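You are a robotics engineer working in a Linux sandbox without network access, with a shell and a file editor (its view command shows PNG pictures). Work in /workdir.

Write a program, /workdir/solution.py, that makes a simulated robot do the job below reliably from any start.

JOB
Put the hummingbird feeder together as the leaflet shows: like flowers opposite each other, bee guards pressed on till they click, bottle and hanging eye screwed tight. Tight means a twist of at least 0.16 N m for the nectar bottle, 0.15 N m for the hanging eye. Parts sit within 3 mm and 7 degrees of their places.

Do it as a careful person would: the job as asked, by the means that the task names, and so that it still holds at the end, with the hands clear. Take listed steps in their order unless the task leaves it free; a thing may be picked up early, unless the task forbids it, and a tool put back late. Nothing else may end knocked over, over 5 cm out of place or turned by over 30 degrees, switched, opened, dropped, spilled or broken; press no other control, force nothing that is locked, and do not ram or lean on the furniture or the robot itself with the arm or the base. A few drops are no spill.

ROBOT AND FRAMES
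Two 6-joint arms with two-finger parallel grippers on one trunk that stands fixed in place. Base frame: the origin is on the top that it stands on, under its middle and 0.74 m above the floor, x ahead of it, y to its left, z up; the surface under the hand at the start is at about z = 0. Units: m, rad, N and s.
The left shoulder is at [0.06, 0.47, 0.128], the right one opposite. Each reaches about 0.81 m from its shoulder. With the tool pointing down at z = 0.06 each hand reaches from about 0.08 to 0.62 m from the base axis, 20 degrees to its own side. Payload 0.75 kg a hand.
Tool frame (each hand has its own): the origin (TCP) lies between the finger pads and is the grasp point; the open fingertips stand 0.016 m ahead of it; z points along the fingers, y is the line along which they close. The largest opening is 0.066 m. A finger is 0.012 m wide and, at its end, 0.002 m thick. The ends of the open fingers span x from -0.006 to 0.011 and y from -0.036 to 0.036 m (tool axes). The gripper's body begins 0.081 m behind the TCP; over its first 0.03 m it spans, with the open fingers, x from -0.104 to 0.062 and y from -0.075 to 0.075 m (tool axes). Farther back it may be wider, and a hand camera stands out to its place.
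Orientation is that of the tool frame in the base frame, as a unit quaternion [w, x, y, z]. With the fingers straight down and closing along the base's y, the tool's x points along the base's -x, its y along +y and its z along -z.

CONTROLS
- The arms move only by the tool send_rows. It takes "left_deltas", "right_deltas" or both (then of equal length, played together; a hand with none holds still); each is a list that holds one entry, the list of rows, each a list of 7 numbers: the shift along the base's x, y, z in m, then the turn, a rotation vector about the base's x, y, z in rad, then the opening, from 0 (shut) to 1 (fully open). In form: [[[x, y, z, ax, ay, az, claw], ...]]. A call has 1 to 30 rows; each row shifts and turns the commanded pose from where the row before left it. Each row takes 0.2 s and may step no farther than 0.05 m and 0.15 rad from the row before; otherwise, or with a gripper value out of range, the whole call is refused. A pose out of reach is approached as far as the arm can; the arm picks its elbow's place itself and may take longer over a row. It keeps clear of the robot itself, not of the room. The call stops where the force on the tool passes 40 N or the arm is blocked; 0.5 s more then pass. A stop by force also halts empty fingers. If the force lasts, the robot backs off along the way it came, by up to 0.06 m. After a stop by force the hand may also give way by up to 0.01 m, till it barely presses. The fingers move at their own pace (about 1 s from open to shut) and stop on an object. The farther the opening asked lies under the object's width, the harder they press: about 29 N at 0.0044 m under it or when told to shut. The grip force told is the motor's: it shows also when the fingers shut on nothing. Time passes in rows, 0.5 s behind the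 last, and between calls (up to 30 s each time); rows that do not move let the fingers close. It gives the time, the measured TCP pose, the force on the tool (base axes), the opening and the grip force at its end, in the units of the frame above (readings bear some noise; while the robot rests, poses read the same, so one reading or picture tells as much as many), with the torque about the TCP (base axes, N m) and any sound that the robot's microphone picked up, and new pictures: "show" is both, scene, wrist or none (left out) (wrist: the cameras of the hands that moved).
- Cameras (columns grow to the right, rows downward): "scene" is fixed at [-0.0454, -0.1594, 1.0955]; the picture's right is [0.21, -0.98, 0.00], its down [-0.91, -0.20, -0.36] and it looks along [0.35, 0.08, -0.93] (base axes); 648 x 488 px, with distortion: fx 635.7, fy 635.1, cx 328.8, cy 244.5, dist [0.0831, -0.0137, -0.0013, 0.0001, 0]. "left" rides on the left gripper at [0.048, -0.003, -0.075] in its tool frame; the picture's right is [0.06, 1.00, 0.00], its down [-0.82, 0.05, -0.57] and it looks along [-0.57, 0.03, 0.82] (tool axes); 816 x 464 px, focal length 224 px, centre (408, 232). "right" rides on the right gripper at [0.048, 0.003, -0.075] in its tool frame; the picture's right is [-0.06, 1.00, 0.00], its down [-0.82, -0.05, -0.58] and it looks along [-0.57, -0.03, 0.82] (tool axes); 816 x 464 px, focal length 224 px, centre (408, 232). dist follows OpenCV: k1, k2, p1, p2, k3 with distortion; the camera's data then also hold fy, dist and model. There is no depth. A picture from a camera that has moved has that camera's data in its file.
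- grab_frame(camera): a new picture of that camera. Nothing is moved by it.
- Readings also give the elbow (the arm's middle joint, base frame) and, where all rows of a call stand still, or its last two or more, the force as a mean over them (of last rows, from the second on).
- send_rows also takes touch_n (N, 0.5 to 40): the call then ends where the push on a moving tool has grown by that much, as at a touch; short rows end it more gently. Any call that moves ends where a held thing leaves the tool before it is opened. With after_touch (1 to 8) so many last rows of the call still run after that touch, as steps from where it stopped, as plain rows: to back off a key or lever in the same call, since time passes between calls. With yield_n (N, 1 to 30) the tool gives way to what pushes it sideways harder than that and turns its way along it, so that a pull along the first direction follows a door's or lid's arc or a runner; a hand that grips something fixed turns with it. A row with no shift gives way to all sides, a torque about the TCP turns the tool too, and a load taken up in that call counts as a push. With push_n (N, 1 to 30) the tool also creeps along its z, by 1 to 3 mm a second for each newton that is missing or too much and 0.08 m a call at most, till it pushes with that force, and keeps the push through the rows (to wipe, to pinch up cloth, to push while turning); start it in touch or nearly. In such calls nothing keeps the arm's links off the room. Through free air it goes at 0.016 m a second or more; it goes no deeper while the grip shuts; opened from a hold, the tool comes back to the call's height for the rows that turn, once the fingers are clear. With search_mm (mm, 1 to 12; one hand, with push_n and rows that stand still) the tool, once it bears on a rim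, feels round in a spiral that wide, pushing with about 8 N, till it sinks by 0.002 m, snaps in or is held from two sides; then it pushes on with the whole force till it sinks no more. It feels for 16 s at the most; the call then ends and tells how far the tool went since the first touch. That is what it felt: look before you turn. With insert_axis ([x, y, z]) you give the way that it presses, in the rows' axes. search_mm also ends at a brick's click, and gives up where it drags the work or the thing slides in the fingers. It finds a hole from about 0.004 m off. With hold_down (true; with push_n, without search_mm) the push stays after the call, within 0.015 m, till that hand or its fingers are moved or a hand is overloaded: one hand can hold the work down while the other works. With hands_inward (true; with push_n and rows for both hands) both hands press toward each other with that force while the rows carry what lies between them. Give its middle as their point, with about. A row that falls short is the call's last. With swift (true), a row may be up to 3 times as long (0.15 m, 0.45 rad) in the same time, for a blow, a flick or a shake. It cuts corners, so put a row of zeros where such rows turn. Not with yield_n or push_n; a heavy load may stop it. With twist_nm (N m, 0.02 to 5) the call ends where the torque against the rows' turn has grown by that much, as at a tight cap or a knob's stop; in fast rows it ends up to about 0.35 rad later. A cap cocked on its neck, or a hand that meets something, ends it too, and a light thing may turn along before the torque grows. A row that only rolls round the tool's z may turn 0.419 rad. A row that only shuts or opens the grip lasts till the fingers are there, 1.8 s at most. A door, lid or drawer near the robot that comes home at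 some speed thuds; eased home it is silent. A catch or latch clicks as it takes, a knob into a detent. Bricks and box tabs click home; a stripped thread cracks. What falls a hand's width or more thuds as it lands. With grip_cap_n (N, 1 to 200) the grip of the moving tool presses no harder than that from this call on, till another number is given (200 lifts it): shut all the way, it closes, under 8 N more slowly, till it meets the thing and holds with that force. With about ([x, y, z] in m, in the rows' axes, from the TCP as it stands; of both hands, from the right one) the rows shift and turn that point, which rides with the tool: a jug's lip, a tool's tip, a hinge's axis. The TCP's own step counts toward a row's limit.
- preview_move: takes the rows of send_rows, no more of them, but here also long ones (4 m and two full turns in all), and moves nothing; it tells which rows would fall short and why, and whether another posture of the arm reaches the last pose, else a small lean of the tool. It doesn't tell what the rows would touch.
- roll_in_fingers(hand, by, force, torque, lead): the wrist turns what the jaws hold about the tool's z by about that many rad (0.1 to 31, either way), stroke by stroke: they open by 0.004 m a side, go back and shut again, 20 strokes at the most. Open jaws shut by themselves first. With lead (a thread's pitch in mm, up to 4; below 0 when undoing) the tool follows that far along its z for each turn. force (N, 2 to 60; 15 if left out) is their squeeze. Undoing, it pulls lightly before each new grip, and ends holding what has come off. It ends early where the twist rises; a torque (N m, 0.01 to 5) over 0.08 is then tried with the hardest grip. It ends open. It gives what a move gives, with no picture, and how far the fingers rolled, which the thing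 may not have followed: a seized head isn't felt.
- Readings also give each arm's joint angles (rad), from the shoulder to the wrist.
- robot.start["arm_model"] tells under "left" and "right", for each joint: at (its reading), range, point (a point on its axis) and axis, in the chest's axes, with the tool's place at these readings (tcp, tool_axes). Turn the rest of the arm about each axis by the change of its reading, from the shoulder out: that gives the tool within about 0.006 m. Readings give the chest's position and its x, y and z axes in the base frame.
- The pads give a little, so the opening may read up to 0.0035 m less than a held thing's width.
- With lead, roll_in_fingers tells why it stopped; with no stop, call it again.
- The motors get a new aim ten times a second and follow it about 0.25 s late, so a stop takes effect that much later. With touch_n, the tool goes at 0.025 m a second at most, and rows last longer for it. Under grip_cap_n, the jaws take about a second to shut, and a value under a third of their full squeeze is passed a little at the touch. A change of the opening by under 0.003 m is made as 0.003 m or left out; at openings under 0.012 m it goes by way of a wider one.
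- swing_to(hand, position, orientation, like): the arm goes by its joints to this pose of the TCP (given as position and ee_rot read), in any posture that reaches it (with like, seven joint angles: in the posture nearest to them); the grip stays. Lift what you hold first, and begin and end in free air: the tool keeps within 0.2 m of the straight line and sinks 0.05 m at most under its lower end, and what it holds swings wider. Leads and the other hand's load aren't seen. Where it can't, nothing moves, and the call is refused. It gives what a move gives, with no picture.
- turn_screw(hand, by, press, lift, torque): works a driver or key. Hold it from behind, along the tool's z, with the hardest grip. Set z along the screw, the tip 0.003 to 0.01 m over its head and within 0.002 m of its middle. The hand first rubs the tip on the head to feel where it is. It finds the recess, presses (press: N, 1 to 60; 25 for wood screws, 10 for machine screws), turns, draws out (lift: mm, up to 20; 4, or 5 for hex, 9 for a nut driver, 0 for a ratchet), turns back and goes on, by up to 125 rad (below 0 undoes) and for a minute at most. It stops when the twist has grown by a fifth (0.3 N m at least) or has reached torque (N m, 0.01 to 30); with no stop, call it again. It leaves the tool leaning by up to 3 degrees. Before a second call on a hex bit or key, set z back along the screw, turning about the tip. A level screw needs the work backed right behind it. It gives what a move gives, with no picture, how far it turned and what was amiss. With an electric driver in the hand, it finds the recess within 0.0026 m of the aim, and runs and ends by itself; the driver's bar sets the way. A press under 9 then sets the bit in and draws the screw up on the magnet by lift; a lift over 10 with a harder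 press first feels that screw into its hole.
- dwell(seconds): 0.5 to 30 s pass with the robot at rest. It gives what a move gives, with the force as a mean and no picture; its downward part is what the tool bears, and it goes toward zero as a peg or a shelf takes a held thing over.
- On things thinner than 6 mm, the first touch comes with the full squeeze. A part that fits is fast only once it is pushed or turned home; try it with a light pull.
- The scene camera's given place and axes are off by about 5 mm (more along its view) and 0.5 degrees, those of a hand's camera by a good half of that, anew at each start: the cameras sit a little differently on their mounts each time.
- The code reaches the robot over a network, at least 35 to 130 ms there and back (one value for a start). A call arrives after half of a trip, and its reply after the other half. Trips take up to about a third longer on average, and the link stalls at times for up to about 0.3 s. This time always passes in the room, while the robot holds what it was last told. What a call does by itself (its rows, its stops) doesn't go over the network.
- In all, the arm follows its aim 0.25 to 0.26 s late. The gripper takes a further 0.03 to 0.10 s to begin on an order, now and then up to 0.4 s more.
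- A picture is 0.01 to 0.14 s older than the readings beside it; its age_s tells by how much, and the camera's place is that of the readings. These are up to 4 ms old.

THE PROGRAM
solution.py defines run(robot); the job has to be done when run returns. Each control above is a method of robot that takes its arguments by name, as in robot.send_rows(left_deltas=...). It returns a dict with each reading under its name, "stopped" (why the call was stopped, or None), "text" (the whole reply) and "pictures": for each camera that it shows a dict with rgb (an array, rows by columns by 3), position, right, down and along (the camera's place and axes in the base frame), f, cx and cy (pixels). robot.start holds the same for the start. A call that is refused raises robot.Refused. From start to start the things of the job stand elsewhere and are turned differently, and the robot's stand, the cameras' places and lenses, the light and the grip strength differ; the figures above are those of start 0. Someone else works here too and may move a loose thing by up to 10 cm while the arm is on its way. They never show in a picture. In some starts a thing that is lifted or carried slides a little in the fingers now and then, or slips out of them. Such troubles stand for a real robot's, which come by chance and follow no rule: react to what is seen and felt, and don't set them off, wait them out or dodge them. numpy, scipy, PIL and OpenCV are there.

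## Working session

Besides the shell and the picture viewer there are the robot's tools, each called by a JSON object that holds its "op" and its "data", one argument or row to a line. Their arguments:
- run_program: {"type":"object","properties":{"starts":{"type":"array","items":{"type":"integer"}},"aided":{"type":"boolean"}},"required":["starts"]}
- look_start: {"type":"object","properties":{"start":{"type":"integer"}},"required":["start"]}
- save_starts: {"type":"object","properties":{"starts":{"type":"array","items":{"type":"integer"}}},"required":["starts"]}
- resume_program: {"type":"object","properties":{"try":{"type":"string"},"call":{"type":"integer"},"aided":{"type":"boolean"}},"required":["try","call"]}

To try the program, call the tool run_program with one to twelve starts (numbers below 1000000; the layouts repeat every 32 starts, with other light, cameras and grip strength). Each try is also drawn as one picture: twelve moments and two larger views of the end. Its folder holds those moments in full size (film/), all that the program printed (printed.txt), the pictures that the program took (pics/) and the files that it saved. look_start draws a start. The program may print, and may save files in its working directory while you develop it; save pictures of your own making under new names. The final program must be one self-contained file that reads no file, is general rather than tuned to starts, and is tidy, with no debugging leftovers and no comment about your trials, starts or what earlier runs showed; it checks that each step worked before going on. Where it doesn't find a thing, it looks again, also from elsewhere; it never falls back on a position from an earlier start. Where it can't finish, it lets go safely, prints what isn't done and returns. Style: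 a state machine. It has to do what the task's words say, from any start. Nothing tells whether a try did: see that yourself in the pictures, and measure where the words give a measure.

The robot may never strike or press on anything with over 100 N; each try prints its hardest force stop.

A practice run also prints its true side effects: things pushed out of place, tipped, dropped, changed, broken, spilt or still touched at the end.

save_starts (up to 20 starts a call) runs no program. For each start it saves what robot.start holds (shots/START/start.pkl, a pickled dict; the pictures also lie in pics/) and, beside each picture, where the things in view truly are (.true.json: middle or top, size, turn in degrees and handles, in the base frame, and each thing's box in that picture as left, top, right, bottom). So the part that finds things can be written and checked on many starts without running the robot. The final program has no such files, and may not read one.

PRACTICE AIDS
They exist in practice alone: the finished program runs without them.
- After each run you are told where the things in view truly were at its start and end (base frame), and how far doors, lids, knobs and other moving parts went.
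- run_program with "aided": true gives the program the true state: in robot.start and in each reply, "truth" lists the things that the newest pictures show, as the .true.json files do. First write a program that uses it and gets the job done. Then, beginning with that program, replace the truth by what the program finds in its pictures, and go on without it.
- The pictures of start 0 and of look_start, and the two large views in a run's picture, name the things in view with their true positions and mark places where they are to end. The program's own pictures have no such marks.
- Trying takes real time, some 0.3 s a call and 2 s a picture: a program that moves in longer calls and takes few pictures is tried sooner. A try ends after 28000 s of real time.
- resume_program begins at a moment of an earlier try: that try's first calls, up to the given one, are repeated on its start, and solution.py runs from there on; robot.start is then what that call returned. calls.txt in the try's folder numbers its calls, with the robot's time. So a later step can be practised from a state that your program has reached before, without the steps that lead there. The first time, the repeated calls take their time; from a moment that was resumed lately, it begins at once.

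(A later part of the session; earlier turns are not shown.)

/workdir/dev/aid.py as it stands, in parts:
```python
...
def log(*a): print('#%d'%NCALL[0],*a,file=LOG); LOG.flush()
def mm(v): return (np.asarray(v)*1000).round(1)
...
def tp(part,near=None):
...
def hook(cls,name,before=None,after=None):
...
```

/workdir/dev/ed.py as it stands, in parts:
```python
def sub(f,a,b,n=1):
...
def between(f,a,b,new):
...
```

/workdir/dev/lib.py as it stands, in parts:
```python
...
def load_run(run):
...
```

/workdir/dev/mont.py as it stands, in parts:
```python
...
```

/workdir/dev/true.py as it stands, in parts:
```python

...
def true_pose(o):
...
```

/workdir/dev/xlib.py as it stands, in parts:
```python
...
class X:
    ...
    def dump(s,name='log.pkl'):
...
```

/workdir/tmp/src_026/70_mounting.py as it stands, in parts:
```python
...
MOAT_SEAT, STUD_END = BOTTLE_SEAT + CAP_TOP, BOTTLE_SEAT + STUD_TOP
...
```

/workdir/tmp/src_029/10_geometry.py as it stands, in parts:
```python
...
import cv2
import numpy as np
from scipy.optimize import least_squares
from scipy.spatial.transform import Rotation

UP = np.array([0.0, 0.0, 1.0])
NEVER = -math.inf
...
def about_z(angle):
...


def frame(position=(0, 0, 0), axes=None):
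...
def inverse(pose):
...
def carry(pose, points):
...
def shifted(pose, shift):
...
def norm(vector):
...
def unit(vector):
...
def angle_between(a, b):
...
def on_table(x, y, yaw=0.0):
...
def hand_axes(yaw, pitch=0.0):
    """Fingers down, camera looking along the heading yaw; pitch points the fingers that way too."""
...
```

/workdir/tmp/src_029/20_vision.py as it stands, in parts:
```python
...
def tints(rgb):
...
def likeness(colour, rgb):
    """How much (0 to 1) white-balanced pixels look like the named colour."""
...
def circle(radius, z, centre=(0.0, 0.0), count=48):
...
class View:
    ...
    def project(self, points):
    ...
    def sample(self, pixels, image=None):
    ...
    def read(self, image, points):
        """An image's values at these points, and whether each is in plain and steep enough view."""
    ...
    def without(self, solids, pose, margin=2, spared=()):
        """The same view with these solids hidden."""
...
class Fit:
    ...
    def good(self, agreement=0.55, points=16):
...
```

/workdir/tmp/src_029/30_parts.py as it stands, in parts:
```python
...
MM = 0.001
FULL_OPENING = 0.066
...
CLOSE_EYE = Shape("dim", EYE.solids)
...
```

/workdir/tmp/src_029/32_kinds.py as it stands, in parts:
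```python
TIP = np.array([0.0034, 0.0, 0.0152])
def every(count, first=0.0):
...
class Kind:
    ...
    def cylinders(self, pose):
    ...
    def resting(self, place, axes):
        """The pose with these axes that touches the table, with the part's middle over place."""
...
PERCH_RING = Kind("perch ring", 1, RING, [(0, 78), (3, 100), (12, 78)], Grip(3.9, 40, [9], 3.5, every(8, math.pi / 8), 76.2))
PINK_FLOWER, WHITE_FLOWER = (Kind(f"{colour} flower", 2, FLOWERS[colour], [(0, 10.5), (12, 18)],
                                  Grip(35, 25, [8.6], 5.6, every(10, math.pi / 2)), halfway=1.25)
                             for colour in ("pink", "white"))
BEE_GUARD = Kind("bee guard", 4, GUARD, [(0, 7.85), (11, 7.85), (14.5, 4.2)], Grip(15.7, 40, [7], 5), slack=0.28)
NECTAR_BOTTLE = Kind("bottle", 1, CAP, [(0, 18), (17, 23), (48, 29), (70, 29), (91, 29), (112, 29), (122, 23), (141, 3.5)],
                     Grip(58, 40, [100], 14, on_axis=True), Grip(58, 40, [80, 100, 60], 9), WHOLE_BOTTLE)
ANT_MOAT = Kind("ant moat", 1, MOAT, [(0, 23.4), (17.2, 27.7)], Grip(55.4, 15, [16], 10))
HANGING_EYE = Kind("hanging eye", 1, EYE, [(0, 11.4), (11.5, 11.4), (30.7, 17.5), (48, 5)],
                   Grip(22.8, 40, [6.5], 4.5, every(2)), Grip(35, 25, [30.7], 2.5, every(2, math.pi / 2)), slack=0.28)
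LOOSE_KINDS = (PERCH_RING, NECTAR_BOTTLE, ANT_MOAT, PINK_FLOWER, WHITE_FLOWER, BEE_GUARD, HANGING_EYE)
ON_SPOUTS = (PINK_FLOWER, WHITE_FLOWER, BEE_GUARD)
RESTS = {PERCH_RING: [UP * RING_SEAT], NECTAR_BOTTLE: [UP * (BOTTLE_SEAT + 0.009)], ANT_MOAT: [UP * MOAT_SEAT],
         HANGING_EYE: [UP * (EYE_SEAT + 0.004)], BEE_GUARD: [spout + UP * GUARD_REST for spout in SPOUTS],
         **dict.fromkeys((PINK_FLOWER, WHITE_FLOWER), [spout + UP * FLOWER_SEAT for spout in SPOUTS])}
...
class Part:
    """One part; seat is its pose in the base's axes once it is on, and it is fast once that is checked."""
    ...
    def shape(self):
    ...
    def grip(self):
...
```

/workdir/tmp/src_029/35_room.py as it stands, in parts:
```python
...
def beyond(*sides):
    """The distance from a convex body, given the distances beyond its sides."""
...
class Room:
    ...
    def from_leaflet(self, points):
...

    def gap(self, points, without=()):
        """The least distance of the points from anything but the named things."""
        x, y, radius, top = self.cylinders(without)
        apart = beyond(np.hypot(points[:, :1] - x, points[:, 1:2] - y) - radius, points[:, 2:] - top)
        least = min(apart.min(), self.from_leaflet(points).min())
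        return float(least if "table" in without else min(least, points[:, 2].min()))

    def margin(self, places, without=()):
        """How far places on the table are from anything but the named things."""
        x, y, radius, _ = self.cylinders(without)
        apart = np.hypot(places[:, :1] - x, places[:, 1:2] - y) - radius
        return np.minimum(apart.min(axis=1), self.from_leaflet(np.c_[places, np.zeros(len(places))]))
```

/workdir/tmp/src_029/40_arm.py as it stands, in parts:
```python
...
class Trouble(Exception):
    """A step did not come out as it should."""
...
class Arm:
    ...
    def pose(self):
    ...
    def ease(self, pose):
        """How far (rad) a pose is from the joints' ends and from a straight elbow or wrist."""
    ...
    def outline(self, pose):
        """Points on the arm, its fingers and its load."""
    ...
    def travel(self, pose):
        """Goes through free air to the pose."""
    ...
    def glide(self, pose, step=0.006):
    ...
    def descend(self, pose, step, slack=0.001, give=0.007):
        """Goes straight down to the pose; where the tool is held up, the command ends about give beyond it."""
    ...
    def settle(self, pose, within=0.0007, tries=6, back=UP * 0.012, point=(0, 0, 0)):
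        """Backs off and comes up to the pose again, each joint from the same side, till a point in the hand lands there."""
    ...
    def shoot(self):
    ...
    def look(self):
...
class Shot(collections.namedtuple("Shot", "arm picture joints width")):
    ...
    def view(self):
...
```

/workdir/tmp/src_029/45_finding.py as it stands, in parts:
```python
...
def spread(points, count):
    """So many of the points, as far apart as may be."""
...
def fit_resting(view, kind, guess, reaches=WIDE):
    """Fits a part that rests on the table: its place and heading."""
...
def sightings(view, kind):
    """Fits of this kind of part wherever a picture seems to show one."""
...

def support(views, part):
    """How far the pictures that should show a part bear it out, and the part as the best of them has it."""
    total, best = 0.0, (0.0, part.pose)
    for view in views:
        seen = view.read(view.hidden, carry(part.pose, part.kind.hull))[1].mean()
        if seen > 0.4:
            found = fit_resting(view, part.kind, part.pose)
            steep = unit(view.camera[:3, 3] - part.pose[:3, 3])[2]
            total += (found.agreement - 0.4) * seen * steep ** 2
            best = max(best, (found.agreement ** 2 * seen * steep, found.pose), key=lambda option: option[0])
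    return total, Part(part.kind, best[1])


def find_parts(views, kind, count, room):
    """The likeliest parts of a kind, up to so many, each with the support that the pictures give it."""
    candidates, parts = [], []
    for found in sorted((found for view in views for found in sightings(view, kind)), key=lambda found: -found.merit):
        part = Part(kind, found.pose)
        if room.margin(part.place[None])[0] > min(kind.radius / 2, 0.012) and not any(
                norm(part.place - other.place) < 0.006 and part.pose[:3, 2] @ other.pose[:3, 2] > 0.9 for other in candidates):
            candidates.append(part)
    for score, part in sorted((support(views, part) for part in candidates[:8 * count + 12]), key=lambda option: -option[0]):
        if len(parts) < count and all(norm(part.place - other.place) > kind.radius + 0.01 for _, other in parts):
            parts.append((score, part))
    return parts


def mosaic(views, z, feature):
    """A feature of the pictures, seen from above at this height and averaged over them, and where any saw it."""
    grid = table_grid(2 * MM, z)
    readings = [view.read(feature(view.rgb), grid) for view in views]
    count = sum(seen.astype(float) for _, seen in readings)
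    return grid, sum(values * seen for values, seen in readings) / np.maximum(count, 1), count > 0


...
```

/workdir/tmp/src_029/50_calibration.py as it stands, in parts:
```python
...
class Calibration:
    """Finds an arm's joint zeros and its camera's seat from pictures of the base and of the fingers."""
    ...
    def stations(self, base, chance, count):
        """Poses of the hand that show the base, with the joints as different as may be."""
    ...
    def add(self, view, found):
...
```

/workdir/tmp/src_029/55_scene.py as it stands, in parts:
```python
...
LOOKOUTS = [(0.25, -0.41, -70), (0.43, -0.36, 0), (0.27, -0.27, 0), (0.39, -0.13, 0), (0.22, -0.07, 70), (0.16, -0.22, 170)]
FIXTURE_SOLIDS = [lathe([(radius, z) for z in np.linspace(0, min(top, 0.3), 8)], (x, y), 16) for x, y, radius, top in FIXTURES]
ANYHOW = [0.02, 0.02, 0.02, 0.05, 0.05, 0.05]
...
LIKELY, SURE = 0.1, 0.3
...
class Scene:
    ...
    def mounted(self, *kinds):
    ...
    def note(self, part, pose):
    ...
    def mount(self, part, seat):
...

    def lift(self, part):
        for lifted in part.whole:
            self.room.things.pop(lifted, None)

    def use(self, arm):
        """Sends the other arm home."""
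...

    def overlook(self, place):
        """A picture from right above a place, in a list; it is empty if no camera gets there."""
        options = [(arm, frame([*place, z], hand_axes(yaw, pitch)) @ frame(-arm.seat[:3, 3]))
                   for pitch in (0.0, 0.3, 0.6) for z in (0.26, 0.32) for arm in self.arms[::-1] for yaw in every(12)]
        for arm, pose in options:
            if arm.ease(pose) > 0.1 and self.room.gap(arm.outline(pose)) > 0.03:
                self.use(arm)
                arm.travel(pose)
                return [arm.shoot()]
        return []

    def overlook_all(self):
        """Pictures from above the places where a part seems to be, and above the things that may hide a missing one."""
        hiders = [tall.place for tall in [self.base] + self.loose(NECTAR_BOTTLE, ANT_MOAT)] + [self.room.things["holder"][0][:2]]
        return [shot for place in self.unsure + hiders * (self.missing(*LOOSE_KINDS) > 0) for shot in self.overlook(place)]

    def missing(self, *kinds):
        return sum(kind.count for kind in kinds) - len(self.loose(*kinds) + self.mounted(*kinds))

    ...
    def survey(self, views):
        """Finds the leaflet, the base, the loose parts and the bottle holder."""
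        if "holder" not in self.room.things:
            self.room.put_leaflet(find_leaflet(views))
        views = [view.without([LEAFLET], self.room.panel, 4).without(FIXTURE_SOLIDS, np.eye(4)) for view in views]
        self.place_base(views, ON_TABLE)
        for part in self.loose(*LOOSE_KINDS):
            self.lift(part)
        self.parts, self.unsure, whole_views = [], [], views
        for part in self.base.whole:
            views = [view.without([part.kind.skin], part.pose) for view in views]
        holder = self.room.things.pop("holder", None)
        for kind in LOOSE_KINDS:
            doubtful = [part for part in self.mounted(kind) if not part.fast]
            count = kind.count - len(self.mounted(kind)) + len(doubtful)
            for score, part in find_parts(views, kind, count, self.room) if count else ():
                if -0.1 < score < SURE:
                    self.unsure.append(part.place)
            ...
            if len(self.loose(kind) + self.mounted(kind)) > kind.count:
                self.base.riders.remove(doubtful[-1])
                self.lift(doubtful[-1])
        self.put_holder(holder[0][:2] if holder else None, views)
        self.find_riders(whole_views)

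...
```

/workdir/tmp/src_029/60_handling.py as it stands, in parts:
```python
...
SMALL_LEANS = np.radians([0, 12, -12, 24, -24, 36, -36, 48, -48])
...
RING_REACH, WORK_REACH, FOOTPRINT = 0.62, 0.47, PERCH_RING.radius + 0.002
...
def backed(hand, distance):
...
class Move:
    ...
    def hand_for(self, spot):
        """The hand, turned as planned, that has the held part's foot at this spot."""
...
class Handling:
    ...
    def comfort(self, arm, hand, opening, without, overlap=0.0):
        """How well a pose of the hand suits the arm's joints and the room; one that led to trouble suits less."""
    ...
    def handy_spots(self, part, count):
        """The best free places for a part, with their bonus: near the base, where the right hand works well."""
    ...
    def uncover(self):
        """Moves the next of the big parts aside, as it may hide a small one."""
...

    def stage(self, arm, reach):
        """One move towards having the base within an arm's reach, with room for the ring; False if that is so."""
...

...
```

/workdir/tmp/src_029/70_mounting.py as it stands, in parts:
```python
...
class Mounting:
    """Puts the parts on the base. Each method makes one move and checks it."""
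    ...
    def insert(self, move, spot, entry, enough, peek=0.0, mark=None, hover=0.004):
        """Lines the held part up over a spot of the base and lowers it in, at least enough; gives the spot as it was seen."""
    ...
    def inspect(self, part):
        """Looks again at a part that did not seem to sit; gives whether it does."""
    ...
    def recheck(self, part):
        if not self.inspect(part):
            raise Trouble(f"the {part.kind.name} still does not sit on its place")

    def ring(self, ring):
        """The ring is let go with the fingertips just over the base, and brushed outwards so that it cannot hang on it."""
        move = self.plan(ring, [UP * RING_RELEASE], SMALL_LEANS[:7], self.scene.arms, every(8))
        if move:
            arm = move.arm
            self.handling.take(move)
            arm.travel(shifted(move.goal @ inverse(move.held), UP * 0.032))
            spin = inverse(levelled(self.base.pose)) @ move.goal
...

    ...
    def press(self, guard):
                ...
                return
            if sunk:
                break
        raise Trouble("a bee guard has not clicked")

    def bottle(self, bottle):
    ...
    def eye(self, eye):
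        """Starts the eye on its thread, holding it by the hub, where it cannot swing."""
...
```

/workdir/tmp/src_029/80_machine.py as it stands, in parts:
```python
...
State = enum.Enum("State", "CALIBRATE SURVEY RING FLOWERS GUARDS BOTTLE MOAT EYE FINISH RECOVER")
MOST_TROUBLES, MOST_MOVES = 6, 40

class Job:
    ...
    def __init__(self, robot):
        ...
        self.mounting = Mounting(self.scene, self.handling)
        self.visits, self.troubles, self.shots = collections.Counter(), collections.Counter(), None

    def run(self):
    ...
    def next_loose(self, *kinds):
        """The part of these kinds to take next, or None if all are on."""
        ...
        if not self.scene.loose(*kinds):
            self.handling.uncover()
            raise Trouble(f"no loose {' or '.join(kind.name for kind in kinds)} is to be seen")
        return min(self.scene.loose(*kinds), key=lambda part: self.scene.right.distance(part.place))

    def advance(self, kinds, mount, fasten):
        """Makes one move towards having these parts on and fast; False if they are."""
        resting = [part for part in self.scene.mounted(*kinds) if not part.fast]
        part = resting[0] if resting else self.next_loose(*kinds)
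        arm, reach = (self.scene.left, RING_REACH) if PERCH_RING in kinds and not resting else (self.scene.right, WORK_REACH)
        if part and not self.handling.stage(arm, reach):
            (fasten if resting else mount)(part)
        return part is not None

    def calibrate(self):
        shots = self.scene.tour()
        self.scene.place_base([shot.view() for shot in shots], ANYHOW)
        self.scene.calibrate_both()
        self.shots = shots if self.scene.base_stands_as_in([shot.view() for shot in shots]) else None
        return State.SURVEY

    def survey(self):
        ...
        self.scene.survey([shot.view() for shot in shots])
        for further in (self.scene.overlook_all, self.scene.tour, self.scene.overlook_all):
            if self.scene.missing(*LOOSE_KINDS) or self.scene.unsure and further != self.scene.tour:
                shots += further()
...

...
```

View /workdir/tmp/a.png

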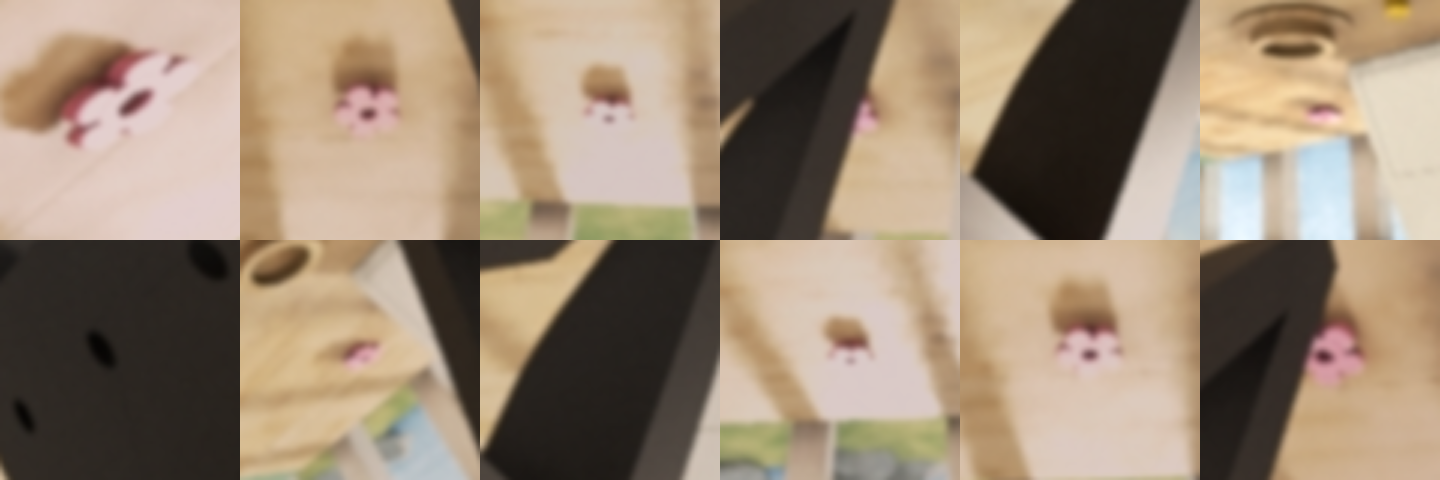

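```bash
cd /workdir/dev; cat > /workdir/tmp/v.py <<'E'
import sys; sys.path.insert(0,'/workdir/dev')
from lib import *
for run in ('029_start132','028_start100'):
  sc,d,shot=load_run(run); ns=sorted(d['SHOTS'])
  P=np.array([0.617,-0.304,0.006]); ims=[]
  for n in ns:
    if n>110: break
    v=shot(n).view(); val,seen=v.read(v.hidden,P[None]); u=v.project(P)
    if seen[0]:
        s=[f for f in sightings(v,PINK_FLOWER) if norm(f.pose[:2,3]-P[:2])<0.02]
        best=max((fit_resting(v,PINK_FLOWER,on_table(*P[:2],a)) for a in every(5)/5),key=lambda f:f.agreement)
        ring=circle(0.026,0.0,P[:2],24); px=v.sample(v.project(ring)[None]); w,sa,b=tints(np.median(px[0],axis=0))
        top=v.sample(v.project(circle(0.011,0.012,best.pose[:2,3],24))[None]); w2,sa2,b2=tints(np.median(top[0],axis=0))
        print(n,[(round(f.agreement,2),f.points) for f in s],'fit %.2f/%d'%(best.agreement,best.points),'around %.2f %.2f %d wood %.2f'%(w,sa,b,likeness('wood',px).mean()),'top %.2f %.2f %d'%(w2,sa2,b2))
E
python3 /workdir/tmp/v.py; grep -n "TROUBLE\|survey\|SURPRISE\|TAKE" ../runs/028_start100/log.txt | cut -c1-200 | sed -n 4,22p
```

```text
18 [] fit 0.25/73 around 0.05 0.03 220 wood 0.65 top 0.05 0.01 226
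20 [] fit 0.24/38 around 0.07 0.11 204 wood 1.00 top 0.11 0.01 214
22 [] fit 0.00/39 around 0.04 0.05 213 wood 0.59 top 0.04 0.02 214
72 [] fit 0.12/40 around 0.06 0.07 213 wood 0.94 top 0.07 0.04 215
90 [] fit 0.25/56 around 0.04 0.03 215 wood 0.50 top 0.04 0.01 216
92 [] fit 0.00/29 around 0.05 0.10 192 wood 0.94 top 0.05 0.04 192
94 [] fit 0.00/39 around 0.06 0.06 215 wood 0.80 top 0.05 0.02 218
106 [] fit 0.00/41 around 0.06 0.07 207 wood 0.88 top 0.04 0.03 208
108 [(0.77, 22)] fit 0.77/22 around 0.12 0.15 142 wood 0.99 top 0.16 -0.02 204
17 [(0.56, 71)] fit 0.57/69 around 0.11 0.16 158 wood 0.87 top 0.15 -0.02 208
19 [(0.57, 40)] fit 0.56/39 around 0.12 0.16 172 wood 0.99 top 0.18 -0.02 219
21 [] fit 0.28/36 around 0.10 0.13 171 wood 0.93 top 0.11 0.02 205
71 [] fit 0.26/38 around 0.12 0.16 169 wood 1.00 top 0.10 0.04 234
73 [(0.5, 12)] fit 0.70/10 around 0.12 0.15 132 wood 0.94 top 0.19 0.02 86
89 [] fit 0.36/61 around 0.12 0.15 166 wood 0.85 top 0.12 0.01 219
91 [(0.41, 39)] fit 0.45/42 around 0.13 0.16 167 wood 0.99 top 0.17 -0.02 216
93 [] fit 0.22/36 around 0.11 0.13 163 wood 0.96 top 0.08 0.03 213
7:#99 TAKE perch ring left score 4.0 [236.8 301.1] -> [219.   -1.9  32.5] tilts 0 0
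33:#118 TAKE base right score 1.6 [221.4  -1.4] -> [ 485. -390.    0.] tilts 0 0
53:#137 TAKE white flower right score 4.8 [ 190.6 -175.2] -> [ 531.2 -366.6   55. ] tilts 0 0
80:#155 TAKE white flower right score 4.6 [366.5 -48.8] -> [ 439.8 -414.9   55. ] tilts 0 0
107:#175 TAKE pink flower right score 3.1 [397. 104.] -> [ 508.1 -434.6   55. ] tilts 24 24
126:#192 TROUBLE the pink flower has slipped in the fingers
131:#231 survey bas(484 -390) bot(90 -218 lying) ant(348 -302) pin(398 101) bee(343 -121) bee(428 -108) bee(337 -358) bee(236 -355) han(281 -196 lying)
132:#239 survey bas(483 -390) bot(90 -218 lying) ant(349 -300) pin(398 101) bee(343 -121) bee(428 -108) bee(337 -358) bee(236 -355) han(281 -196 lying)
133:#265 survey bas(483 -390) bot(90 -218 lying) ant(349 -300) pin(398 100) bee(343 -121) bee(428 -108) bee(337 -358) bee(236 -355) han(281 -196 lying)
134:#265 TAKE pink flower right score 3.1 [398.7 100.4] -> [ 459.8 -344.7   55. ] tilts 24 24
161:#288 TAKE bottle right score 6.3 [  90.1 -218.5] -> [ 270.4 -123.9   29. ] tilts 30 30
208:#306 TROUBLE no loose pink flower or white flower is to be seen
209:#336 survey bas(486 -390) bot(199 -126 lying) ant(347 -302) bee(343 -122) bee(428 -109) bee(337 -359) bee(233 -356) han(279 -196 lying)
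210:#344 survey bas(483 -390) bot(199 -126 lying) ant(350 -300) pin(605 -300) bee(428 -109) bee(343 -122) bee(337 -359) bee(233 -356) han(279 -196 lying)
211:#344 TAKE pink flower right score 4.2 [ 605.4 -300.7] -> [ 507.9 -436.6   55. ] tilts 0 0
239:#364 TAKE bee guard right score 4.4 [ 233.2 -356.2] -> [ 528.5 -366.3   55. ] tilts 0 0
269:#392 TAKE bee guard right score 4.8 [ 337.5 -359.7] -> [ 459.2 -345.7   55. ] tilts 0 0
298:#419 TAKE bee guard right score 4.8 [ 343.7 -122.4] -> [ 508.  -436.4   55. ] tilts 0 0
328:#447 TAKE bee guard right score 4.6 [ 428.7 -109.3] -> [ 436.1 -416.5   55. ] tilts 0 0
```

```bash
cd /workdir/runs; for f in 02[4-9]_*/log.txt; do grep -n "TROUBLE.*left the tool" $f | while IFS=: read n rest; do echo "$f $(head -$n $f | grep "TAKE" | tail -1 | cut -c1-75) | $(sed -n ${n}p $f | cut -d' ' -f1) $(sed -n ${n}p $f | grep -o 'row [0-9]*') held? $(head -$n $f | grep "TAKE\|  held" | tail -1 | cut -c1-12)"; done; done; echo; cat 02[89]_*/log.txt | grep TROUBLE | sed 's/^#[0-9]* //' | sed 's/row [0-9]*//' | cut -c1-90 | sort | uniq -c | sort -rn
```

```text
024_start4/log.txt #65 TAKE perch ring left score 4.0 [236.8 302.4] -> [222.2  -2.3  29.5] til | #80 row 1 held? #74   held [
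024_start4/log.txt #147 TAKE base left score 1.9 [255.   83.7] -> [200. -45.   0.] tilts 0 0 | #158 row 5 held? #157   held 
025_start21/log.txt #82 TAKE perch ring left score 4.0 [289.6 197.6] -> [309.7 -52.7  32.5] til | #93 row 6 held? #92   held [
025_start23/log.txt #165 TAKE white flower right score 3.9 [442.8  -4.1] -> [ 200.9 -103.6   55 | #178 row 5 held? #176   held 
029_start128/log.txt #489 TAKE hanging eye left score 4.0 [363.6 100.3] -> [ 97.2 -87.4   1.8] t | #499 row 4 held? #489 TAKE ha
029_start132/log.txt #749 TAKE base right score 2.2 [233.7 -72.5] -> [ 455. -345.    0.] tilts 0 | #762 row 4 held? #761   held 
029_start143/log.txt #387 TAKE bottle right score 4.8 [ 320.3 -424.4] -> [ 320. -420.    0.] til | #399 row 5 held? #398   held 

      8 TROUBLE the hanging eye is not where it was
      7 TROUBLE no loose pink flower or white flower is to be seen
      6 TROUBLE neither hand can take the hanging eye
      4 TROUBLE the bottle is not where it was
      3 TROUBLE the base is not where it was
      3 TROUBLE no loose hanging eye is to be seen
      2 TROUBLE the white flower is not where it was
      2 TROUBLE the right arm was stopped: stopped in  (right hand): the held thing left the tool;
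      1 TROUBLE the pink flower is not where it was
      1 TROUBLE the pink flower has slipped in the fingers
      1 TROUBLE the perch ring is not where it was
      1 TROUBLE the left arm was stopped: stopped in  (left hand): the held thing left the tool; t
      1 TROUBLE the hanging eye has slipped in the fingers
      1 TROUBLE the hanging eye does not sit on its place
      1 TROUBLE the fingers do not hold the pink flower rightly
      1 TROUBLE the fingers do not hold the hanging eye rightly
      1 TROUBLE the bee guard is not where it was
      1 TROUBLE no loose bee guard is to be seen
```

```bash
cd /workdir; cat dev/ed.py; cat dev/e14.py; cat dev/tr.sh; sed -n '/def drops/,/def bearing/p' src/40_arm.py
```

```text
def sub(f,a,b,n=1):
    f='/workdir/'+f; s=open(f).read(); assert a in s,(f,a); open(f,'w').write(s.replace(a,b,n))
def between(f,a,b,new):
    f='/workdir/'+f; s=open(f).read(); i=s.index(a); j=s.index(b,i) if b else len(s); open(f,'w').write(s[:i]+new+s[j:])

def EXPERIMENT(robot):
    job=Job(robot); sc,h=job.scene,job.handling; job.visits[State.SURVEY]+=1
    job.calibrate(); job.survey(); _row=Arm.row
    for part in sc.loose(BEE_GUARD)+sc.loose(PINK_FLOWER)+sc.loose(ANT_MOAT):
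        try:
            m=h.shifting(part)
            if m is None: continue
            h.take(m); a=m.arm; end=shifted(m.goal@inverse(m.held),UP*.10); d=unit((m.goal[:3,3]-part.pose[:3,3])*[1,1,0])
            a.travel(shifted(end,-d*.1)); aims=a.through([a.solve(shifted(end,d*.06))],.03); n=[0]
            def row(s,p,q):
                n[0]+=1
                if n[0]>2: s.opening=m.grip.opening
                return _row(s,p,q)
            Arm.row=row; a.send(aims); Arm.row=_row; h.carrying=None; a.load=a.load[:0]; sc.note(part,m.goal); a.anchor()
            a.travel(end); a.shoot(); log('DROPPED',part.kind.name,mm(part.place),tp(part))
        except (Trouble,Surprise) as t: Arm.row=_row; log('skip',t); h.free_hands()
    job.calibrate=lambda:State.RECOVER
    job.run()
# tr.sh run nth-trouble lines-before [filter]
grep -v "${4:-zzz}" /workdir/runs/$1/log.txt | cut -c1-165 | awk -v N=$2 -v B=$3 '{L[NR]=$0} /TROUBLE/{c++; if(c==N){for(i=NR-B;i<=NR;i++)print L[i]}}'
    def drops(self, q):
        """How far the tool sinks for each joint's turn (m per rad)."""
        return np.array([(self.forward(q) - self.forward(q + 1e-6 * step))[2, 3] / 1e-6 for step in np.eye(6)])

    def descend(self, pose, step, slack=0.001, give=0.007):
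        """Goes straight down to the pose; where the tool is held up, the command ends about give beyond it."""
        self.must(self.line(pose, step), free=False)
        for extra in np.arange(0.0, give, 0.002):
            if not slack < self.pose[2, 3] - pose[2, 3] < give - extra:
                break
            nudge = SHOULDER * 0.001 / self.drops(self.joints)[1]
            self.must([self.aim + nudge, self.aim + 2 * nudge], free=False)

    def settle(self, pose, within=0.0007, tries=6, back=UP * 0.012, point=(0, 0, 0)):
        """Backs off and comes up to the pose again, each joint from the same side, till a point in the hand lands there."""
        goal = self.solve(pose)
        run = goal - self.solve(shifted(pose, back))
        way = np.where(run < -0.001, -1.0, 1.0)
        run = way * np.maximum(np.abs(run), 0.012)
        for attempt in range(tries):
            aims = [self.led(goal - run, -way)] * 2 + [self.led(goal - run * k / 5, way) for k in range(5, -1, -1)]
            self.must(self.through(aims), free=False)
            for j in range(6):
                self.learn_lead(j, way[j], 0.5 if attempt else 0.9)
            miss = carry(self.pose, point) - carry(pose, point)
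            along = miss @ unit(back)
            if norm(miss - along * unit(back)) < within and abs(along) < 0.002:
                break

    def bearing(self, q, push):
```

```bash
cd /workdir; cat > tmp/p.py <<'E'
import sys; sys.path.insert(0,'/workdir/dev')
from ed import *
sub('src/10_geometry.py','import numpy as np\n','import numpy as np\nfrom scipy import ndimage\n')
between('src/35_room.py','    def gap(self','    def margin(','''    def gaps(self, points, without=()):
        """How far the points are from anything but the named things."""
        x, y, radius, top = self.cylinders(without)
        apart = beyond(np.hypot(points[:, :1] - x, points[:, 1:2] - y) - radius, points[:, 2:] - top)
        gaps = np.minimum(apart.min(axis=1), self.from_leaflet(points))
        return gaps if "table" in without else np.minimum(gaps, points[:, 2])

    def gap(self, points, without=()):
        return float(self.gaps(points, without).min())

''')
between('src/45_finding.py','def support(','def find_parts(','''def support(views, part):
    """How far the pictures that should show a part bear it out, and the part as the best of them has it.

    A plain picture from right above outweighs the slanting ones, in which glare may hide the part.
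    """
    total, overhead, best = 0.0, NEVER, (0.0, part.pose)
    for view in views:
        seen = view.read(view.hidden, carry(part.pose, part.kind.hull))[1].mean()
        if seen > 0.4:
            found = fit_resting(view, part.kind, part.pose)
            steep = unit(view.camera[:3, 3] - part.pose[:3, 3])[2]
            total += (found.agreement - 0.4) * seen * steep ** 2
            if steep > 0.93 and found.good(0.6):
                overhead = max(overhead, (found.agreement - 0.55) * seen)
            best = max(best, (found.agreement ** 2 * seen * steep, found.pose), key=lambda option: option[0])
    return max(total, overhead), Part(part.kind, best[1])


''')
sub('src/45_finding.py','def mosaic(','''def find_lump(views, colour, middle, room):
    """The cells of the biggest lump in the free space around a middle that has this colour in nearly all pictures."""
    cells = middle + np.stack(np.mgrid[-115:116:2, -115:116:2, -36:41:2], axis=-1) * MM
    readings = [view.read(likeness(colour, view.rgb), cells) for view in views]
    filled = sum(values * seen for values, seen in readings) > 0.68 * sum(seen for _, seen in readings) + 0.5
    filled[filled] = room.gaps(cells[filled]) > 0
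    labels = ndimage.label(ndimage.binary_opening(filled))[0]
    return cells[labels == 1 + np.argmax(np.bincount(labels.ravel(), minlength=2)[1:])]


def mosaic(''')
between('src/55_scene.py','    def overlook(self','    def overlook_all(','''    def overlook(self, places, height=0.26):
        """A picture from right above each of the places that a camera gets to."""
        shots = []
        for place in places:
            options = ((arm, frame([*place[:2], z], hand_axes(yaw, pitch)) @ frame(-arm.seat[:3, 3]))
                       for pitch in (0.0, 0.3, 0.6) for z in (height, height + 0.06) for arm in self.arms[::-1]
                       for yaw in every(12, self.chance.uniform(-1.5, 0.0)))
            for arm, pose in options:
                if arm.ease(pose) > 0.1 and self.room.gap(arm.outline(pose)) > 0.03:
                    self.use(arm)
                    arm.travel(pose)
                    shots.append(arm.shoot())
                    break
        return shots

    def sweep(self):
        """Pictures from right above all of the table."""
        return self.overlook(SWEEP + self.chance.uniform(-0.03, 0.03, SWEEP.shape))

''')
sub('src/55_scene.py','return [shot for place in self.unsure + hiders * (self.missing(*LOOSE_KINDS) > 0) for shot in self.overlook(place)]',
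 '''return self.overlook(self.unsure + hiders * (self.missing(*LOOSE_KINDS) > 0))

    def stray(self, kind):
        """The space that a part fills which has come to lie anyhow on the base or in the moat, as cells; or None."""
        colour = CLOSE_EYE.colour if kind is HANGING_EYE else kind.shape.colour
        for level in [0.18] * len(self.mounted(ANT_MOAT)) + [0.04]:
            views = [shot.view() for shot in self.overlook(circle(0.075, 0.0, self.base.place, 6), level + 0.14)]
            for rider in self.base.riders:
                if rider.shape.colour == kind.shape.colour:
                    views = [view.without(rider.shape.solids, rider.pose, 4) for view in views]
            cells = find_lump(views, colour, np.r_[self.base.place, level], self.room) if views else []
            if len(cells) > 80:
                return cells
        return None''')
sub('src/55_scene.py','FIXTURE_SOLIDS =','''SWEEP = np.array([(0.08, -0.22), (0.27, -0.46), (0.55, -0.4), (0.57, -0.22), (0.35, -0.25), (0.18, -0.03), (0.5, -0.03),
                  (0.5, 0.16), (0.38, 0.35), (0.16, 0.22)])
FIXTURE_SOLIDS =''')
sub('src/55_scene.py','    def lift(self, part):','''    def unmount(self, part):
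        self.base.riders.remove(part)
        self.lift(part)

    def lift(self, part):''')
sub('src/55_scene.py','''                self.base.riders.remove(doubtful[-1])
                self.lift(doubtful[-1])
''','''                self.unmount(doubtful[-1])
''')
sub('src/55_scene.py','if -0.1 < score < SURE:','if score < SURE and (score > -0.1 or self.missing(kind)):')
sub('src/80_machine.py','''        for further in (self.scene.overlook_all, self.scene.tour, self.scene.overlook_all):
            if self.scene.missing(*LOOSE_KINDS) or self.scene.unsure and further != self.scene.tour:''','''        for further in (self.scene.overlook_all, self.scene.sweep, self.scene.overlook_all):
            if self.scene.missing(*LOOSE_KINDS) or self.scene.unsure and further != self.scene.sweep:''')
sub('src/80_machine.py','''            self.handling.uncover()
''','''            if not any(self.handling.rescue(kind) for kind in kinds if kind in SMALL_KINDS and self.scene.missing(kind)):
                self.handling.uncover()
''')
sub('src/32_kinds.py','RESTS = {','SMALL_KINDS = (*ON_SPOUTS, ANT_MOAT, HANGING_EYE)\nRESTS = {')
sub('src/60_handling.py','    def stage(self','''    def pinch(self, cells):
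        """The best pose of the right hand round a lump of these cells, and the opening for it."""
        arm, middle, options = self.scene.right, cells.mean(axis=0), []
        for yaw, lean, depth in itertools.product(every(24), SMALL_LEANS[:5], (0.006, 0.003, 0.0, -0.003)):
            axes = hand_axes(yaw, lean)
            across = (cells - middle) @ axes[:, 1]
            hand = frame(middle - UP * depth + axes[:, 1] * (across.min() + across.max()) / 2, axes) @ frame(-TIP)
            opening = min(np.ptp(across) + 0.014, FULL_OPENING)
            options.append((self.comfort(arm, hand, opening, []) + 150 * depth - 30 * opening - abs(lean), hand, opening))
        score, hand, opening = max(options, key=lambda option: option[0])
        if score == NEVER:
            raise Trouble("the fingers cannot get round a part that lies on the feeder")
        return hand, opening

    def rescue(self, kind):
        """Takes a part that lies anyhow on the feeder and lays it on the table; False if none is seen there."""
        arm, cells = self.scene.right, self.scene.stray(kind)
        if cells is None:
            return False
        hand, opening = self.pinch(cells)
        ends = [frame([*place, kind.radius], hand_axes(yaw)) @ frame(-TIP)
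                for _, place in self.handy_spots(Part(NECTAR_BOTTLE, hand), 4) for yaw in every(8)]
        end = max(ends, key=lambda pose: self.comfort(arm, pose, opening, []))
        self.scene.use(arm)
        self.latest, arm.opening = [(arm, hand)], opening
        arm.travel(backed(hand, 0.04))
        arm.settle(backed(hand, 0.02), 0.0015, 3, -hand[:3, 2] * 0.008)
        arm.glide(hand, 0.004)
        arm.grip(0.0, 20)
        if arm.width < 0.004:
            raise Trouble(f"the fingers do not hold the {kind.name} that lies on the feeder")
        arm.glide(shifted(arm.pose, UP * 0.04), 0.006)
        arm.load = carry(inverse(hand), cells[spread(cells, 20)])
        arm.travel(shifted(end, UP * 0.025))
        arm.descend(end, 0.004)
        arm.grip(opening)
        return True

    def stage(self''')
sub('src/70_mounting.py','''        if not self.inspect(part):
            raise Trouble(f"the {part.kind.name} still does not sit on its place")
''','''        if not self.inspect(part):
            self.take_back(part)
            raise Trouble(f"the {part.kind.name} still does not sit on its place")

    def take_back(self, part):
        """A small part that is not on its place is laid on the table again, if it lies on the feeder."""
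        if part.kind in SMALL_KINDS:
            self.scene.unmount(part)
            self.handling.rescue(part.kind)
''')
sub('src/70_mounting.py','''            if sunk:
                break
''','''            if sunk:
                self.take_back(guard)
                break
''')
E
python3 tmp/p.py; grep -n "def screw_again" -A10 src/70_mounting.py; grep -n "TROUBLE" runs/02[67]_*/log.txt | grep -i "eye" | cut -c1-150 | head -20
```

```text
279:    def screw_again(self, part):
280-        """Takes a new grip on a part that is on its thread but not yet tight."""
281-        grasps = [grasp for grasp in part.grip.grasps(part.pose, 0.0) if self.arm.ease(part.pose @ grasp) > 0.05]
282-        if not grasps:
283-            raise Trouble(f"the {part.kind.name} is out of reach")
284-        move = Move(self.arm, part, min(grasps, key=lambda grasp: self.arm.solve(part.pose @ grasp)[5]), part.pose)
285-        self.handling.seize(move)
286-        self.screw(move)
287-
288-    def screw(self, move):
289-        """Turns the held part down its thread with the wrist, taking a new grip after each stroke, and tightens it."""
runs/026_start1/log.txt:545:#573 TROUBLE the hanging eye does not catch its thread
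runs/026_start20/log.txt:437:#493 TROUBLE the fingers do not hold the hanging eye rightly
runs/026_start20/log.txt:440:#525 TROUBLE the hanging eye is not where it was
runs/026_start20/log.txt:443:#556 TROUBLE the hanging eye is not where it was
runs/026_start20/log.txt:448:#589 TROUBLE the hanging eye is not where it was
runs/026_start20/log.txt:451:#621 TROUBLE the hanging eye is not where it was
runs/026_start20/log.txt:454:#652 TROUBLE the hanging eye is not where it was
runs/026_start20/log.txt:457:#683 TROUBLE the hanging eye is not where it was
runs/026_start3/log.txt:465:#505 TROUBLE the hanging eye does not catch its thread
runs/026_start3/log.txt:508:#598 TROUBLE the hanging eye does not catch its thread
runs/026_start31/log.txt:542:#650 TROUBLE the hanging eye has slipped in the fingers
runs/026_start31/log.txt:585:#751 TROUBLE the hanging eye does not catch its thread
runs/026_start7/log.txt:507:#556 TROUBLE the hanging eye does not go in
runs/027_start20/log.txt:481:#526 TROUBLE the fingers do not hold the hanging eye rightly
```

```bash
cd /workdir; cat > tmp/p.py <<'E'
import sys; sys.path.insert(0,'/workdir/dev')
from ed import *
between('src/70_mounting.py','''            self.take_back(part)
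''','    def ring(self','''            raise Trouble(f"the {part.kind.name} still does not sit on its place")

''')
sub('src/70_mounting.py','''                self.take_back(guard)
''','')
sub('src/60_handling.py','''            return False
        hand, opening = self.pinch(cells)
''','''            return False
        if cells[:, 2].max() > STUD_END + 0.025 and norm(cells[:, :2].mean(axis=0) - self.scene.base.place) < 0.008:
            self.scene.mount(Part(kind, np.eye(4)), frame(RESTS[kind][0]))
            return True
        hand, opening = self.pinch(cells)
''')
sub('src/60_handling.py','''"""Takes a part that lies anyhow on the feeder and lays it on the table; False if none is seen there."""''',
 '''"""Lays a part that lies anyhow on the feeder on the table, unless it stands on the stud; False if none is seen."""''')
between('src/80_machine.py','''        resting = [part''','    def calibrate(','''        resting = [part for part in self.scene.mounted(*kinds) if not part.fast]
        part = resting[0] if resting else self.next_loose(*kinds)
        if resting and part.kind in SMALL_KINDS and self.fastenings[part] >= MOST_FASTENINGS:
            self.scene.unmount(part)
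            self.handling.rescue(part.kind)
            raise Trouble(f"the {part.kind.name} has to be put on anew")
        arm, reach = (self.scene.left, RING_REACH) if PERCH_RING in kinds and not resting else (self.scene.right, WORK_REACH)
        if part and not self.handling.stage(arm, reach):
            self.fastenings[part] += bool(resting)
            (fasten if resting else mount)(part)
        return part is not None

''')
sub('src/80_machine.py','MOST_TROUBLES, MOST_MOVES = 6, 40','MOST_FASTENINGS, MOST_TROUBLES, MOST_MOVES = 2, 9, 40')
sub('src/80_machine.py','''        self.visits, self.troubles, self.shots = collections.Counter(), collections.Counter(), None
''','''        self.visits, self.troubles, self.fastenings = (collections.Counter() for _ in range(3))
        self.shots = None
''')
E
python3 tmp/p.py
cat > dev/e15.py <<'E'

_ins=Mounting.insert; DROPPED=set(); RNG=np.random.default_rng()
def _insert(self,move,spot,*a,**k):
    kind=move.part.kind; key='flower' if 'flower' in kind.name else kind.name
    n=len(self.scene.mounted(PINK_FLOWER,WHITE_FLOWER)) if key=='flower' else len(self.scene.mounted(kind))
    if kind in (PINK_FLOWER,WHITE_FLOWER,BEE_GUARD,HANGING_EYE) and key not in DROPPED and (kind is HANGING_EYE or RNG.uniform()<1/(4-n)):
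        DROPPED.add(key); ang=RNG.uniform(0,6.28); r=RNG.uniform(0.008,0.016 if kind is HANGING_EYE else 0.025)
        arm=move.arm; arm.travel(move.hand_for(carry(self.base.pose,spot)+UP*0.012+r*about_z(ang)[:,0]))
        arm.grip(move.grip.opening); self.handling.carrying=None; arm.shoot(); log('DROPPED',kind.name,round(r*1000),tp(move.part,self.base.place))
        raise Trouble('dropped')
    return _ins(self,move,spot,*a,**k)
Mounting.insert=_insert
E
cat >> dev/aid.py <<'E'
def _lump(r,views,colour,middle,room):
    T=[(o['name'][:5],mm(o['centre']).round(),o['tilt']) for s in list(SHOTS.values())[-6:] for o in s['truth'] or [] if norm(np.array(o['centre'][:2])-middle[:2])<.12 and o['name'][:5] in {'dim':['hangi'],'pink':['pink '],'ivory':['white'],'yellow':['bee g'],'green':['ant m']}[colour]]
    log('LUMP',colour,len(views),len(r),*([mm(r.mean(axis=0)),mm(np.ptp(r,axis=0))] if len(r) else []),*sorted({str(t) for t in T}))
    pickle.dump((middle,colour,room.cylinders(()),[(v.camera,v.focal,v.middle,v.rgb.clip(0,255).astype(np.uint8),v.hidden) for v in views]),open(f'lump{NCALL[0]}.pkl','wb'))
_fl=find_lump
def find_lump(*a):
    r=_fl(*a); _lump(r,*a); return r
hook(Handling,'pinch',after=lambda r,h,c:log('PINCH',mm(carry(r[0],TIP)),round(math.degrees(angle_between(r[0][:3,2],-UP))),mm(r[1])))
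hook(Handling,'rescue',after=lambda r,h,k:log('RESCUED',r,k.name))
E
cat > tmp/v.py <<'E'
import sys,time; sys.path.insert(0,'/workdir/dev')
from lib import *
for run,kind,after in (('025_start1',PINK_FLOWER,3),('025_start24',PINK_FLOWER,4),('027_start10',BEE_GUARD,3),('026_start20',HANGING_EYE,3)):
    sc,d,shot=load_run(run); ns=sorted(d['SHOTS'])
    L=[int(l.split()[0][1:]) for l in open(f'/workdir/runs/{run}/log.txt') if 'TROUBLE' in l]
    sel=[n for n in ns if L[-3]<n<L[-1]]; T={}
    for n in sel:
        for o in d['SHOTS'][n]['truth'] or []: T[(o['name'],round(o['centre'][0],2),round(o['centre'][1],2))]=o
    b=[o for o in T.values() if o['name']=='feeder base'][-1]; sc.note(sc.base,true_pose(b))
    print(run,[(o['name'],o['centre'],o['tilt']) for o in T.values() if norm(np.array(o['centre'][:2])-sc.base.place)<.1 and o['name'][:3] in('pin','whi','bee','han')])
    views=[shot(n).view() for n in sel]; views=[v for v in views if norm(v.camera[:2,3]-sc.base.place)<.17]
    for colour in ('pink','ivory','yellow','dim','black'):
      for level in (0.04,0.18):
        t=time.time(); c=find_lump(views,colour,np.r_[sc.base.place,level],sc.room)
        if len(c): print('  ',colour,level,len(views),len(c),c.mean(axis=0),np.ptp(c,axis=0),round(time.time()-t,1))
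E
python3 tmp/v.py
```

```text
025_start1 [('white flower', [0.302, -0.149, 0.051], 90), ('pink flower', [0.346, -0.103, 0.04], 0), ('white flower', [0.287, -0.056, 0.04], 0), ('pink flower', [0.24, -0.116, 0.04], 0)]
   pink 0.04 15 2769 [ 0.3386 -0.1057  0.0516] [0.044 0.036 0.044] 1.0
   pink 0.18 15 22 [ 0.357 -0.116  0.183] [0.004 0.004 0.01 ] 1.0
   ivory 0.04 15 2596 [ 0.2818 -0.0632  0.0513] [0.042 0.04  0.044] 1.0
   ivory 0.18 15 145 [ 0.4064 -0.0999  0.2172] [0.006 0.032 0.008] 1.4
   yellow 0.04 15 17 [ 0.407 -0.068  0.02 ] [0.004 0.004 0.008] 1.6
   dim 0.04 15 4370 [ 0.2101 -0.088   0.0284] [0.028 0.062 0.074] 1.4
   dim 0.18 15 12 [ 0.365 -0.112  0.167] [0.004 0.004 0.006] 1.3
   black 0.04 15 388 [ 0.2965 -0.1193  0.0545] [0.024 0.024 0.018] 1.0
025_start24 [('white flower', [0.205, -0.095, 0.044], 32), ('pink flower', [0.136, -0.04, 0.04], 0), ('white flower', [0.193, 0.007, 0.04], 0), ('pink flower', [0.243, -0.049, 0.04], 0)]
   pink 0.04 9 2878 [ 0.2383 -0.0506  0.0508] [0.034 0.036 0.044] 0.8
   ivory 0.04 9 3202 [ 0.2036 -0.0969  0.053 ] [0.032 0.034 0.044] 0.8
   ivory 0.18 9 361 [ 0.2956 -0.0942  0.2127] [0.022 0.018 0.018] 0.8
   dim 0.04 9 2427 [ 0.1128 -0.0128  0.0235] [0.04  0.064 0.056] 0.9
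   dim 0.18 9 6385 [ 0.0949 -0.0501  0.1815] [0.06  0.07  0.076] 0.8
   black 0.04 9 373 [ 0.1956 -0.0471  0.0532] [0.014 0.026 0.014] 0.7
   black 0.18 9 2149 [ 0.0957 -0.0574  0.1758] [0.06  0.05  0.076] 0.6
027_start10 [('white flower', [0.403, -0.399, 0.04], 0), ('pink flower', [0.476, -0.391, 0.04], 0), ('white flower', [0.47, -0.316, 0.04], 0), ('pink flower', [0.394, -0.323, 0.04], 0), ('bee guard', [0.383, -0.425, 0.026], 133), ('bee guard', [0.47, -0.316, 0.054], 0)]
   pink 0.04 4 3815 [ 0.4784 -0.3925  0.0494] [0.06  0.042 0.076] 0.3
   ivory 0.04 4 2926 [ 0.4072 -0.3975  0.0533] [0.034 0.038 0.044] 0.3
   yellow 0.04 4 1362 [ 0.3863 -0.426   0.0292] [0.018 0.026 0.062] 0.3
   dim 0.04 4 2697 [ 0.4362 -0.3588  0.0623] [0.034 0.03  0.032] 0.5
   black 0.04 4 960 [ 0.4378 -0.363   0.0606] [0.03  0.022 0.032] 0.7
026_start20 [('white flower', [0.451, -0.46, 0.04], 0), ('pink flower', [0.521, -0.438, 0.04], 0), ('white flower', [0.498, -0.367, 0.04], 0), ('pink flower', [0.427, -0.389, 0.04], 0), ('bee guard', [0.522, -0.437, 0.054], 0), ('bee guard', [0.428, -0.389, 0.054], 0), ('bee guard', [0.451, -0.46, 0.054], 0), ('bee guard', [0.499, -0.366, 0.054], 0), ('hanging eye', [0.449, -0.417, 0.185], 49)]
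   pink 0.04 3 1496 [ 0.4237 -0.3865  0.0506] [0.032 0.036 0.044] 0.3
   ivory 0.04 3 1503 [ 0.4496 -0.4504  0.0495] [0.036 0.038 0.044] 0.3
   ivory 0.18 3 295 [ 0.4816 -0.3157  0.1888] [0.02  0.02  0.032] 0.3
   yellow 0.04 3 390 [ 0.4291 -0.3851  0.0571] [0.012 0.012 0.042] 0.3
   dim 0.04 3 4231 [ 0.5222 -0.4699  0.0424] [0.054 0.054 0.076] 0.4
   dim 0.18 3 2134 [ 0.4592 -0.4133  0.1737] [0.05 0.02 0.07] 0.4
   black 0.04 3 517 [ 0.5846 -0.4378  0.0737] [0.016 0.032 0.018] 0.3
   black 0.18 3 2651 [ 0.462  -0.4117  0.1732] [0.048 0.024 0.066] 0.3
```

```bash
cd /workdir; cat > tmp/p.py <<'E'
import sys; sys.path.insert(0,'/workdir/dev')
from ed import *
between('src/45_finding.py','def find_lump(','def mosaic(','''def find_lump(views, colour, middle, room):
    """The cells round the waist of the biggest lump near a middle that has this colour in nearly all pictures."""
    cells = middle + np.stack(np.mgrid[-115:116:2, -115:116:2, -36:41:2], axis=-1) * MM
    readings = [view.read(likeness(colour, view.rgb), cells) for view in views]
    filled = sum(values * seen for values, seen in readings) > 0.68 * sum(seen for _, seen in readings) + 0.5
    filled[filled] = room.gaps(cells[filled]) > 0
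    labels = ndimage.label(ndimage.binary_opening(filled))[0]
    lump = labels == 1 + np.argmax(np.bincount(labels.ravel(), minlength=2)[1:])
    waist = np.argmax(ndimage.uniform_filter1d(lump.sum(axis=(0, 1), dtype=float), 5, mode="constant"))
    return cells[lump & (np.abs(np.arange(lump.shape[2]) - waist) <= 3)]


''')
between('src/55_scene.py','    def stray(self','    def missing(','''    def stray(self, kind):
        """The space that a part fills which has come to lie anyhow on the base or in the moat, as cells; or None."""
        arm, colour = self.right, kind.shape.colour
        self.use(arm)
        arm.opening = FULL_OPENING
        for rise in [0.14] * len(self.mounted(ANT_MOAT)) + [0.0]:
            views = []
            for pose in Calibration(arm).stations(shifted(self.base.pose, UP * rise), self.chance, 8):
                arm.travel(pose)
                views.append(arm.look())
            for rider in self.base.riders:
                if rider.shape.colour == colour:
                    views = [view.without(rider.shape.solids, rider.pose, 4) for view in views]
            cells = find_lump(views, colour, np.r_[self.base.place, 0.04 + rise], self.room)
            if len(cells) > 80:
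                return cells
        return None

''')
sub('src/55_scene.py','def overlook(self, places, height=0.26):','def overlook(self, places):')
sub('src/55_scene.py','for z in (height, height + 0.06)','for z in (0.26, 0.32)')
sub('src/60_handling.py','if cells[:, 2].max() > STUD_END + 0.025 and norm(cells[:, :2].mean(axis=0) - self.scene.base.place) < 0.008:',
 'if cells[:, 2].max() > STUD_END and norm(cells[:, :2].mean(axis=0) - self.scene.base.place) < 0.006:')
sub('dev/aid.py',"{'dim':","{'black':")
E
python3 tmp/p.py; bash dev/build.sh e15; cd dev; export OMP_NUM_THREADS=1; python3 sv2.py 029_start128 029_start133 029_start143 029_start131 029_start147 028_start106 028_start121 028_start127
```

```text
029_start128 missing 0 [('ant moat', 9, np.True_)] holder 4 [np.False_, np.True_, np.True_, np.True_, np.True_]
029_start133 missing 0 [] holder 2 [np.False_, np.True_, np.True_, np.True_, np.True_]
029_start143 missing 0 [] holder 1 [np.False_, np.True_, np.True_, np.True_, np.True_]
029_start131 missing 0 [] holder 3 [np.True_, np.True_, np.True_, np.True_, np.True_]
029_start147 missing 0 [('white flower', 10, np.True_), ('bee guard', 9, np.True_), ('bee guard', 8, np.True_)] holder 7 [np.False_, np.True_, np.True_, np.True_, np.True_]
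028_start106 missing 0 [] holder 7 [np.False_, np.True_, np.True_, np.True_, np.True_]
028_start121 missing 0 [] holder 4 [np.False_, np.True_, np.True_, np.True_, np.True_]
028_start127 missing 0 [('ant moat', 10, np.True_)] holder 4 [np.False_, np.True_, np.True_, np.True_, np.True_]
```

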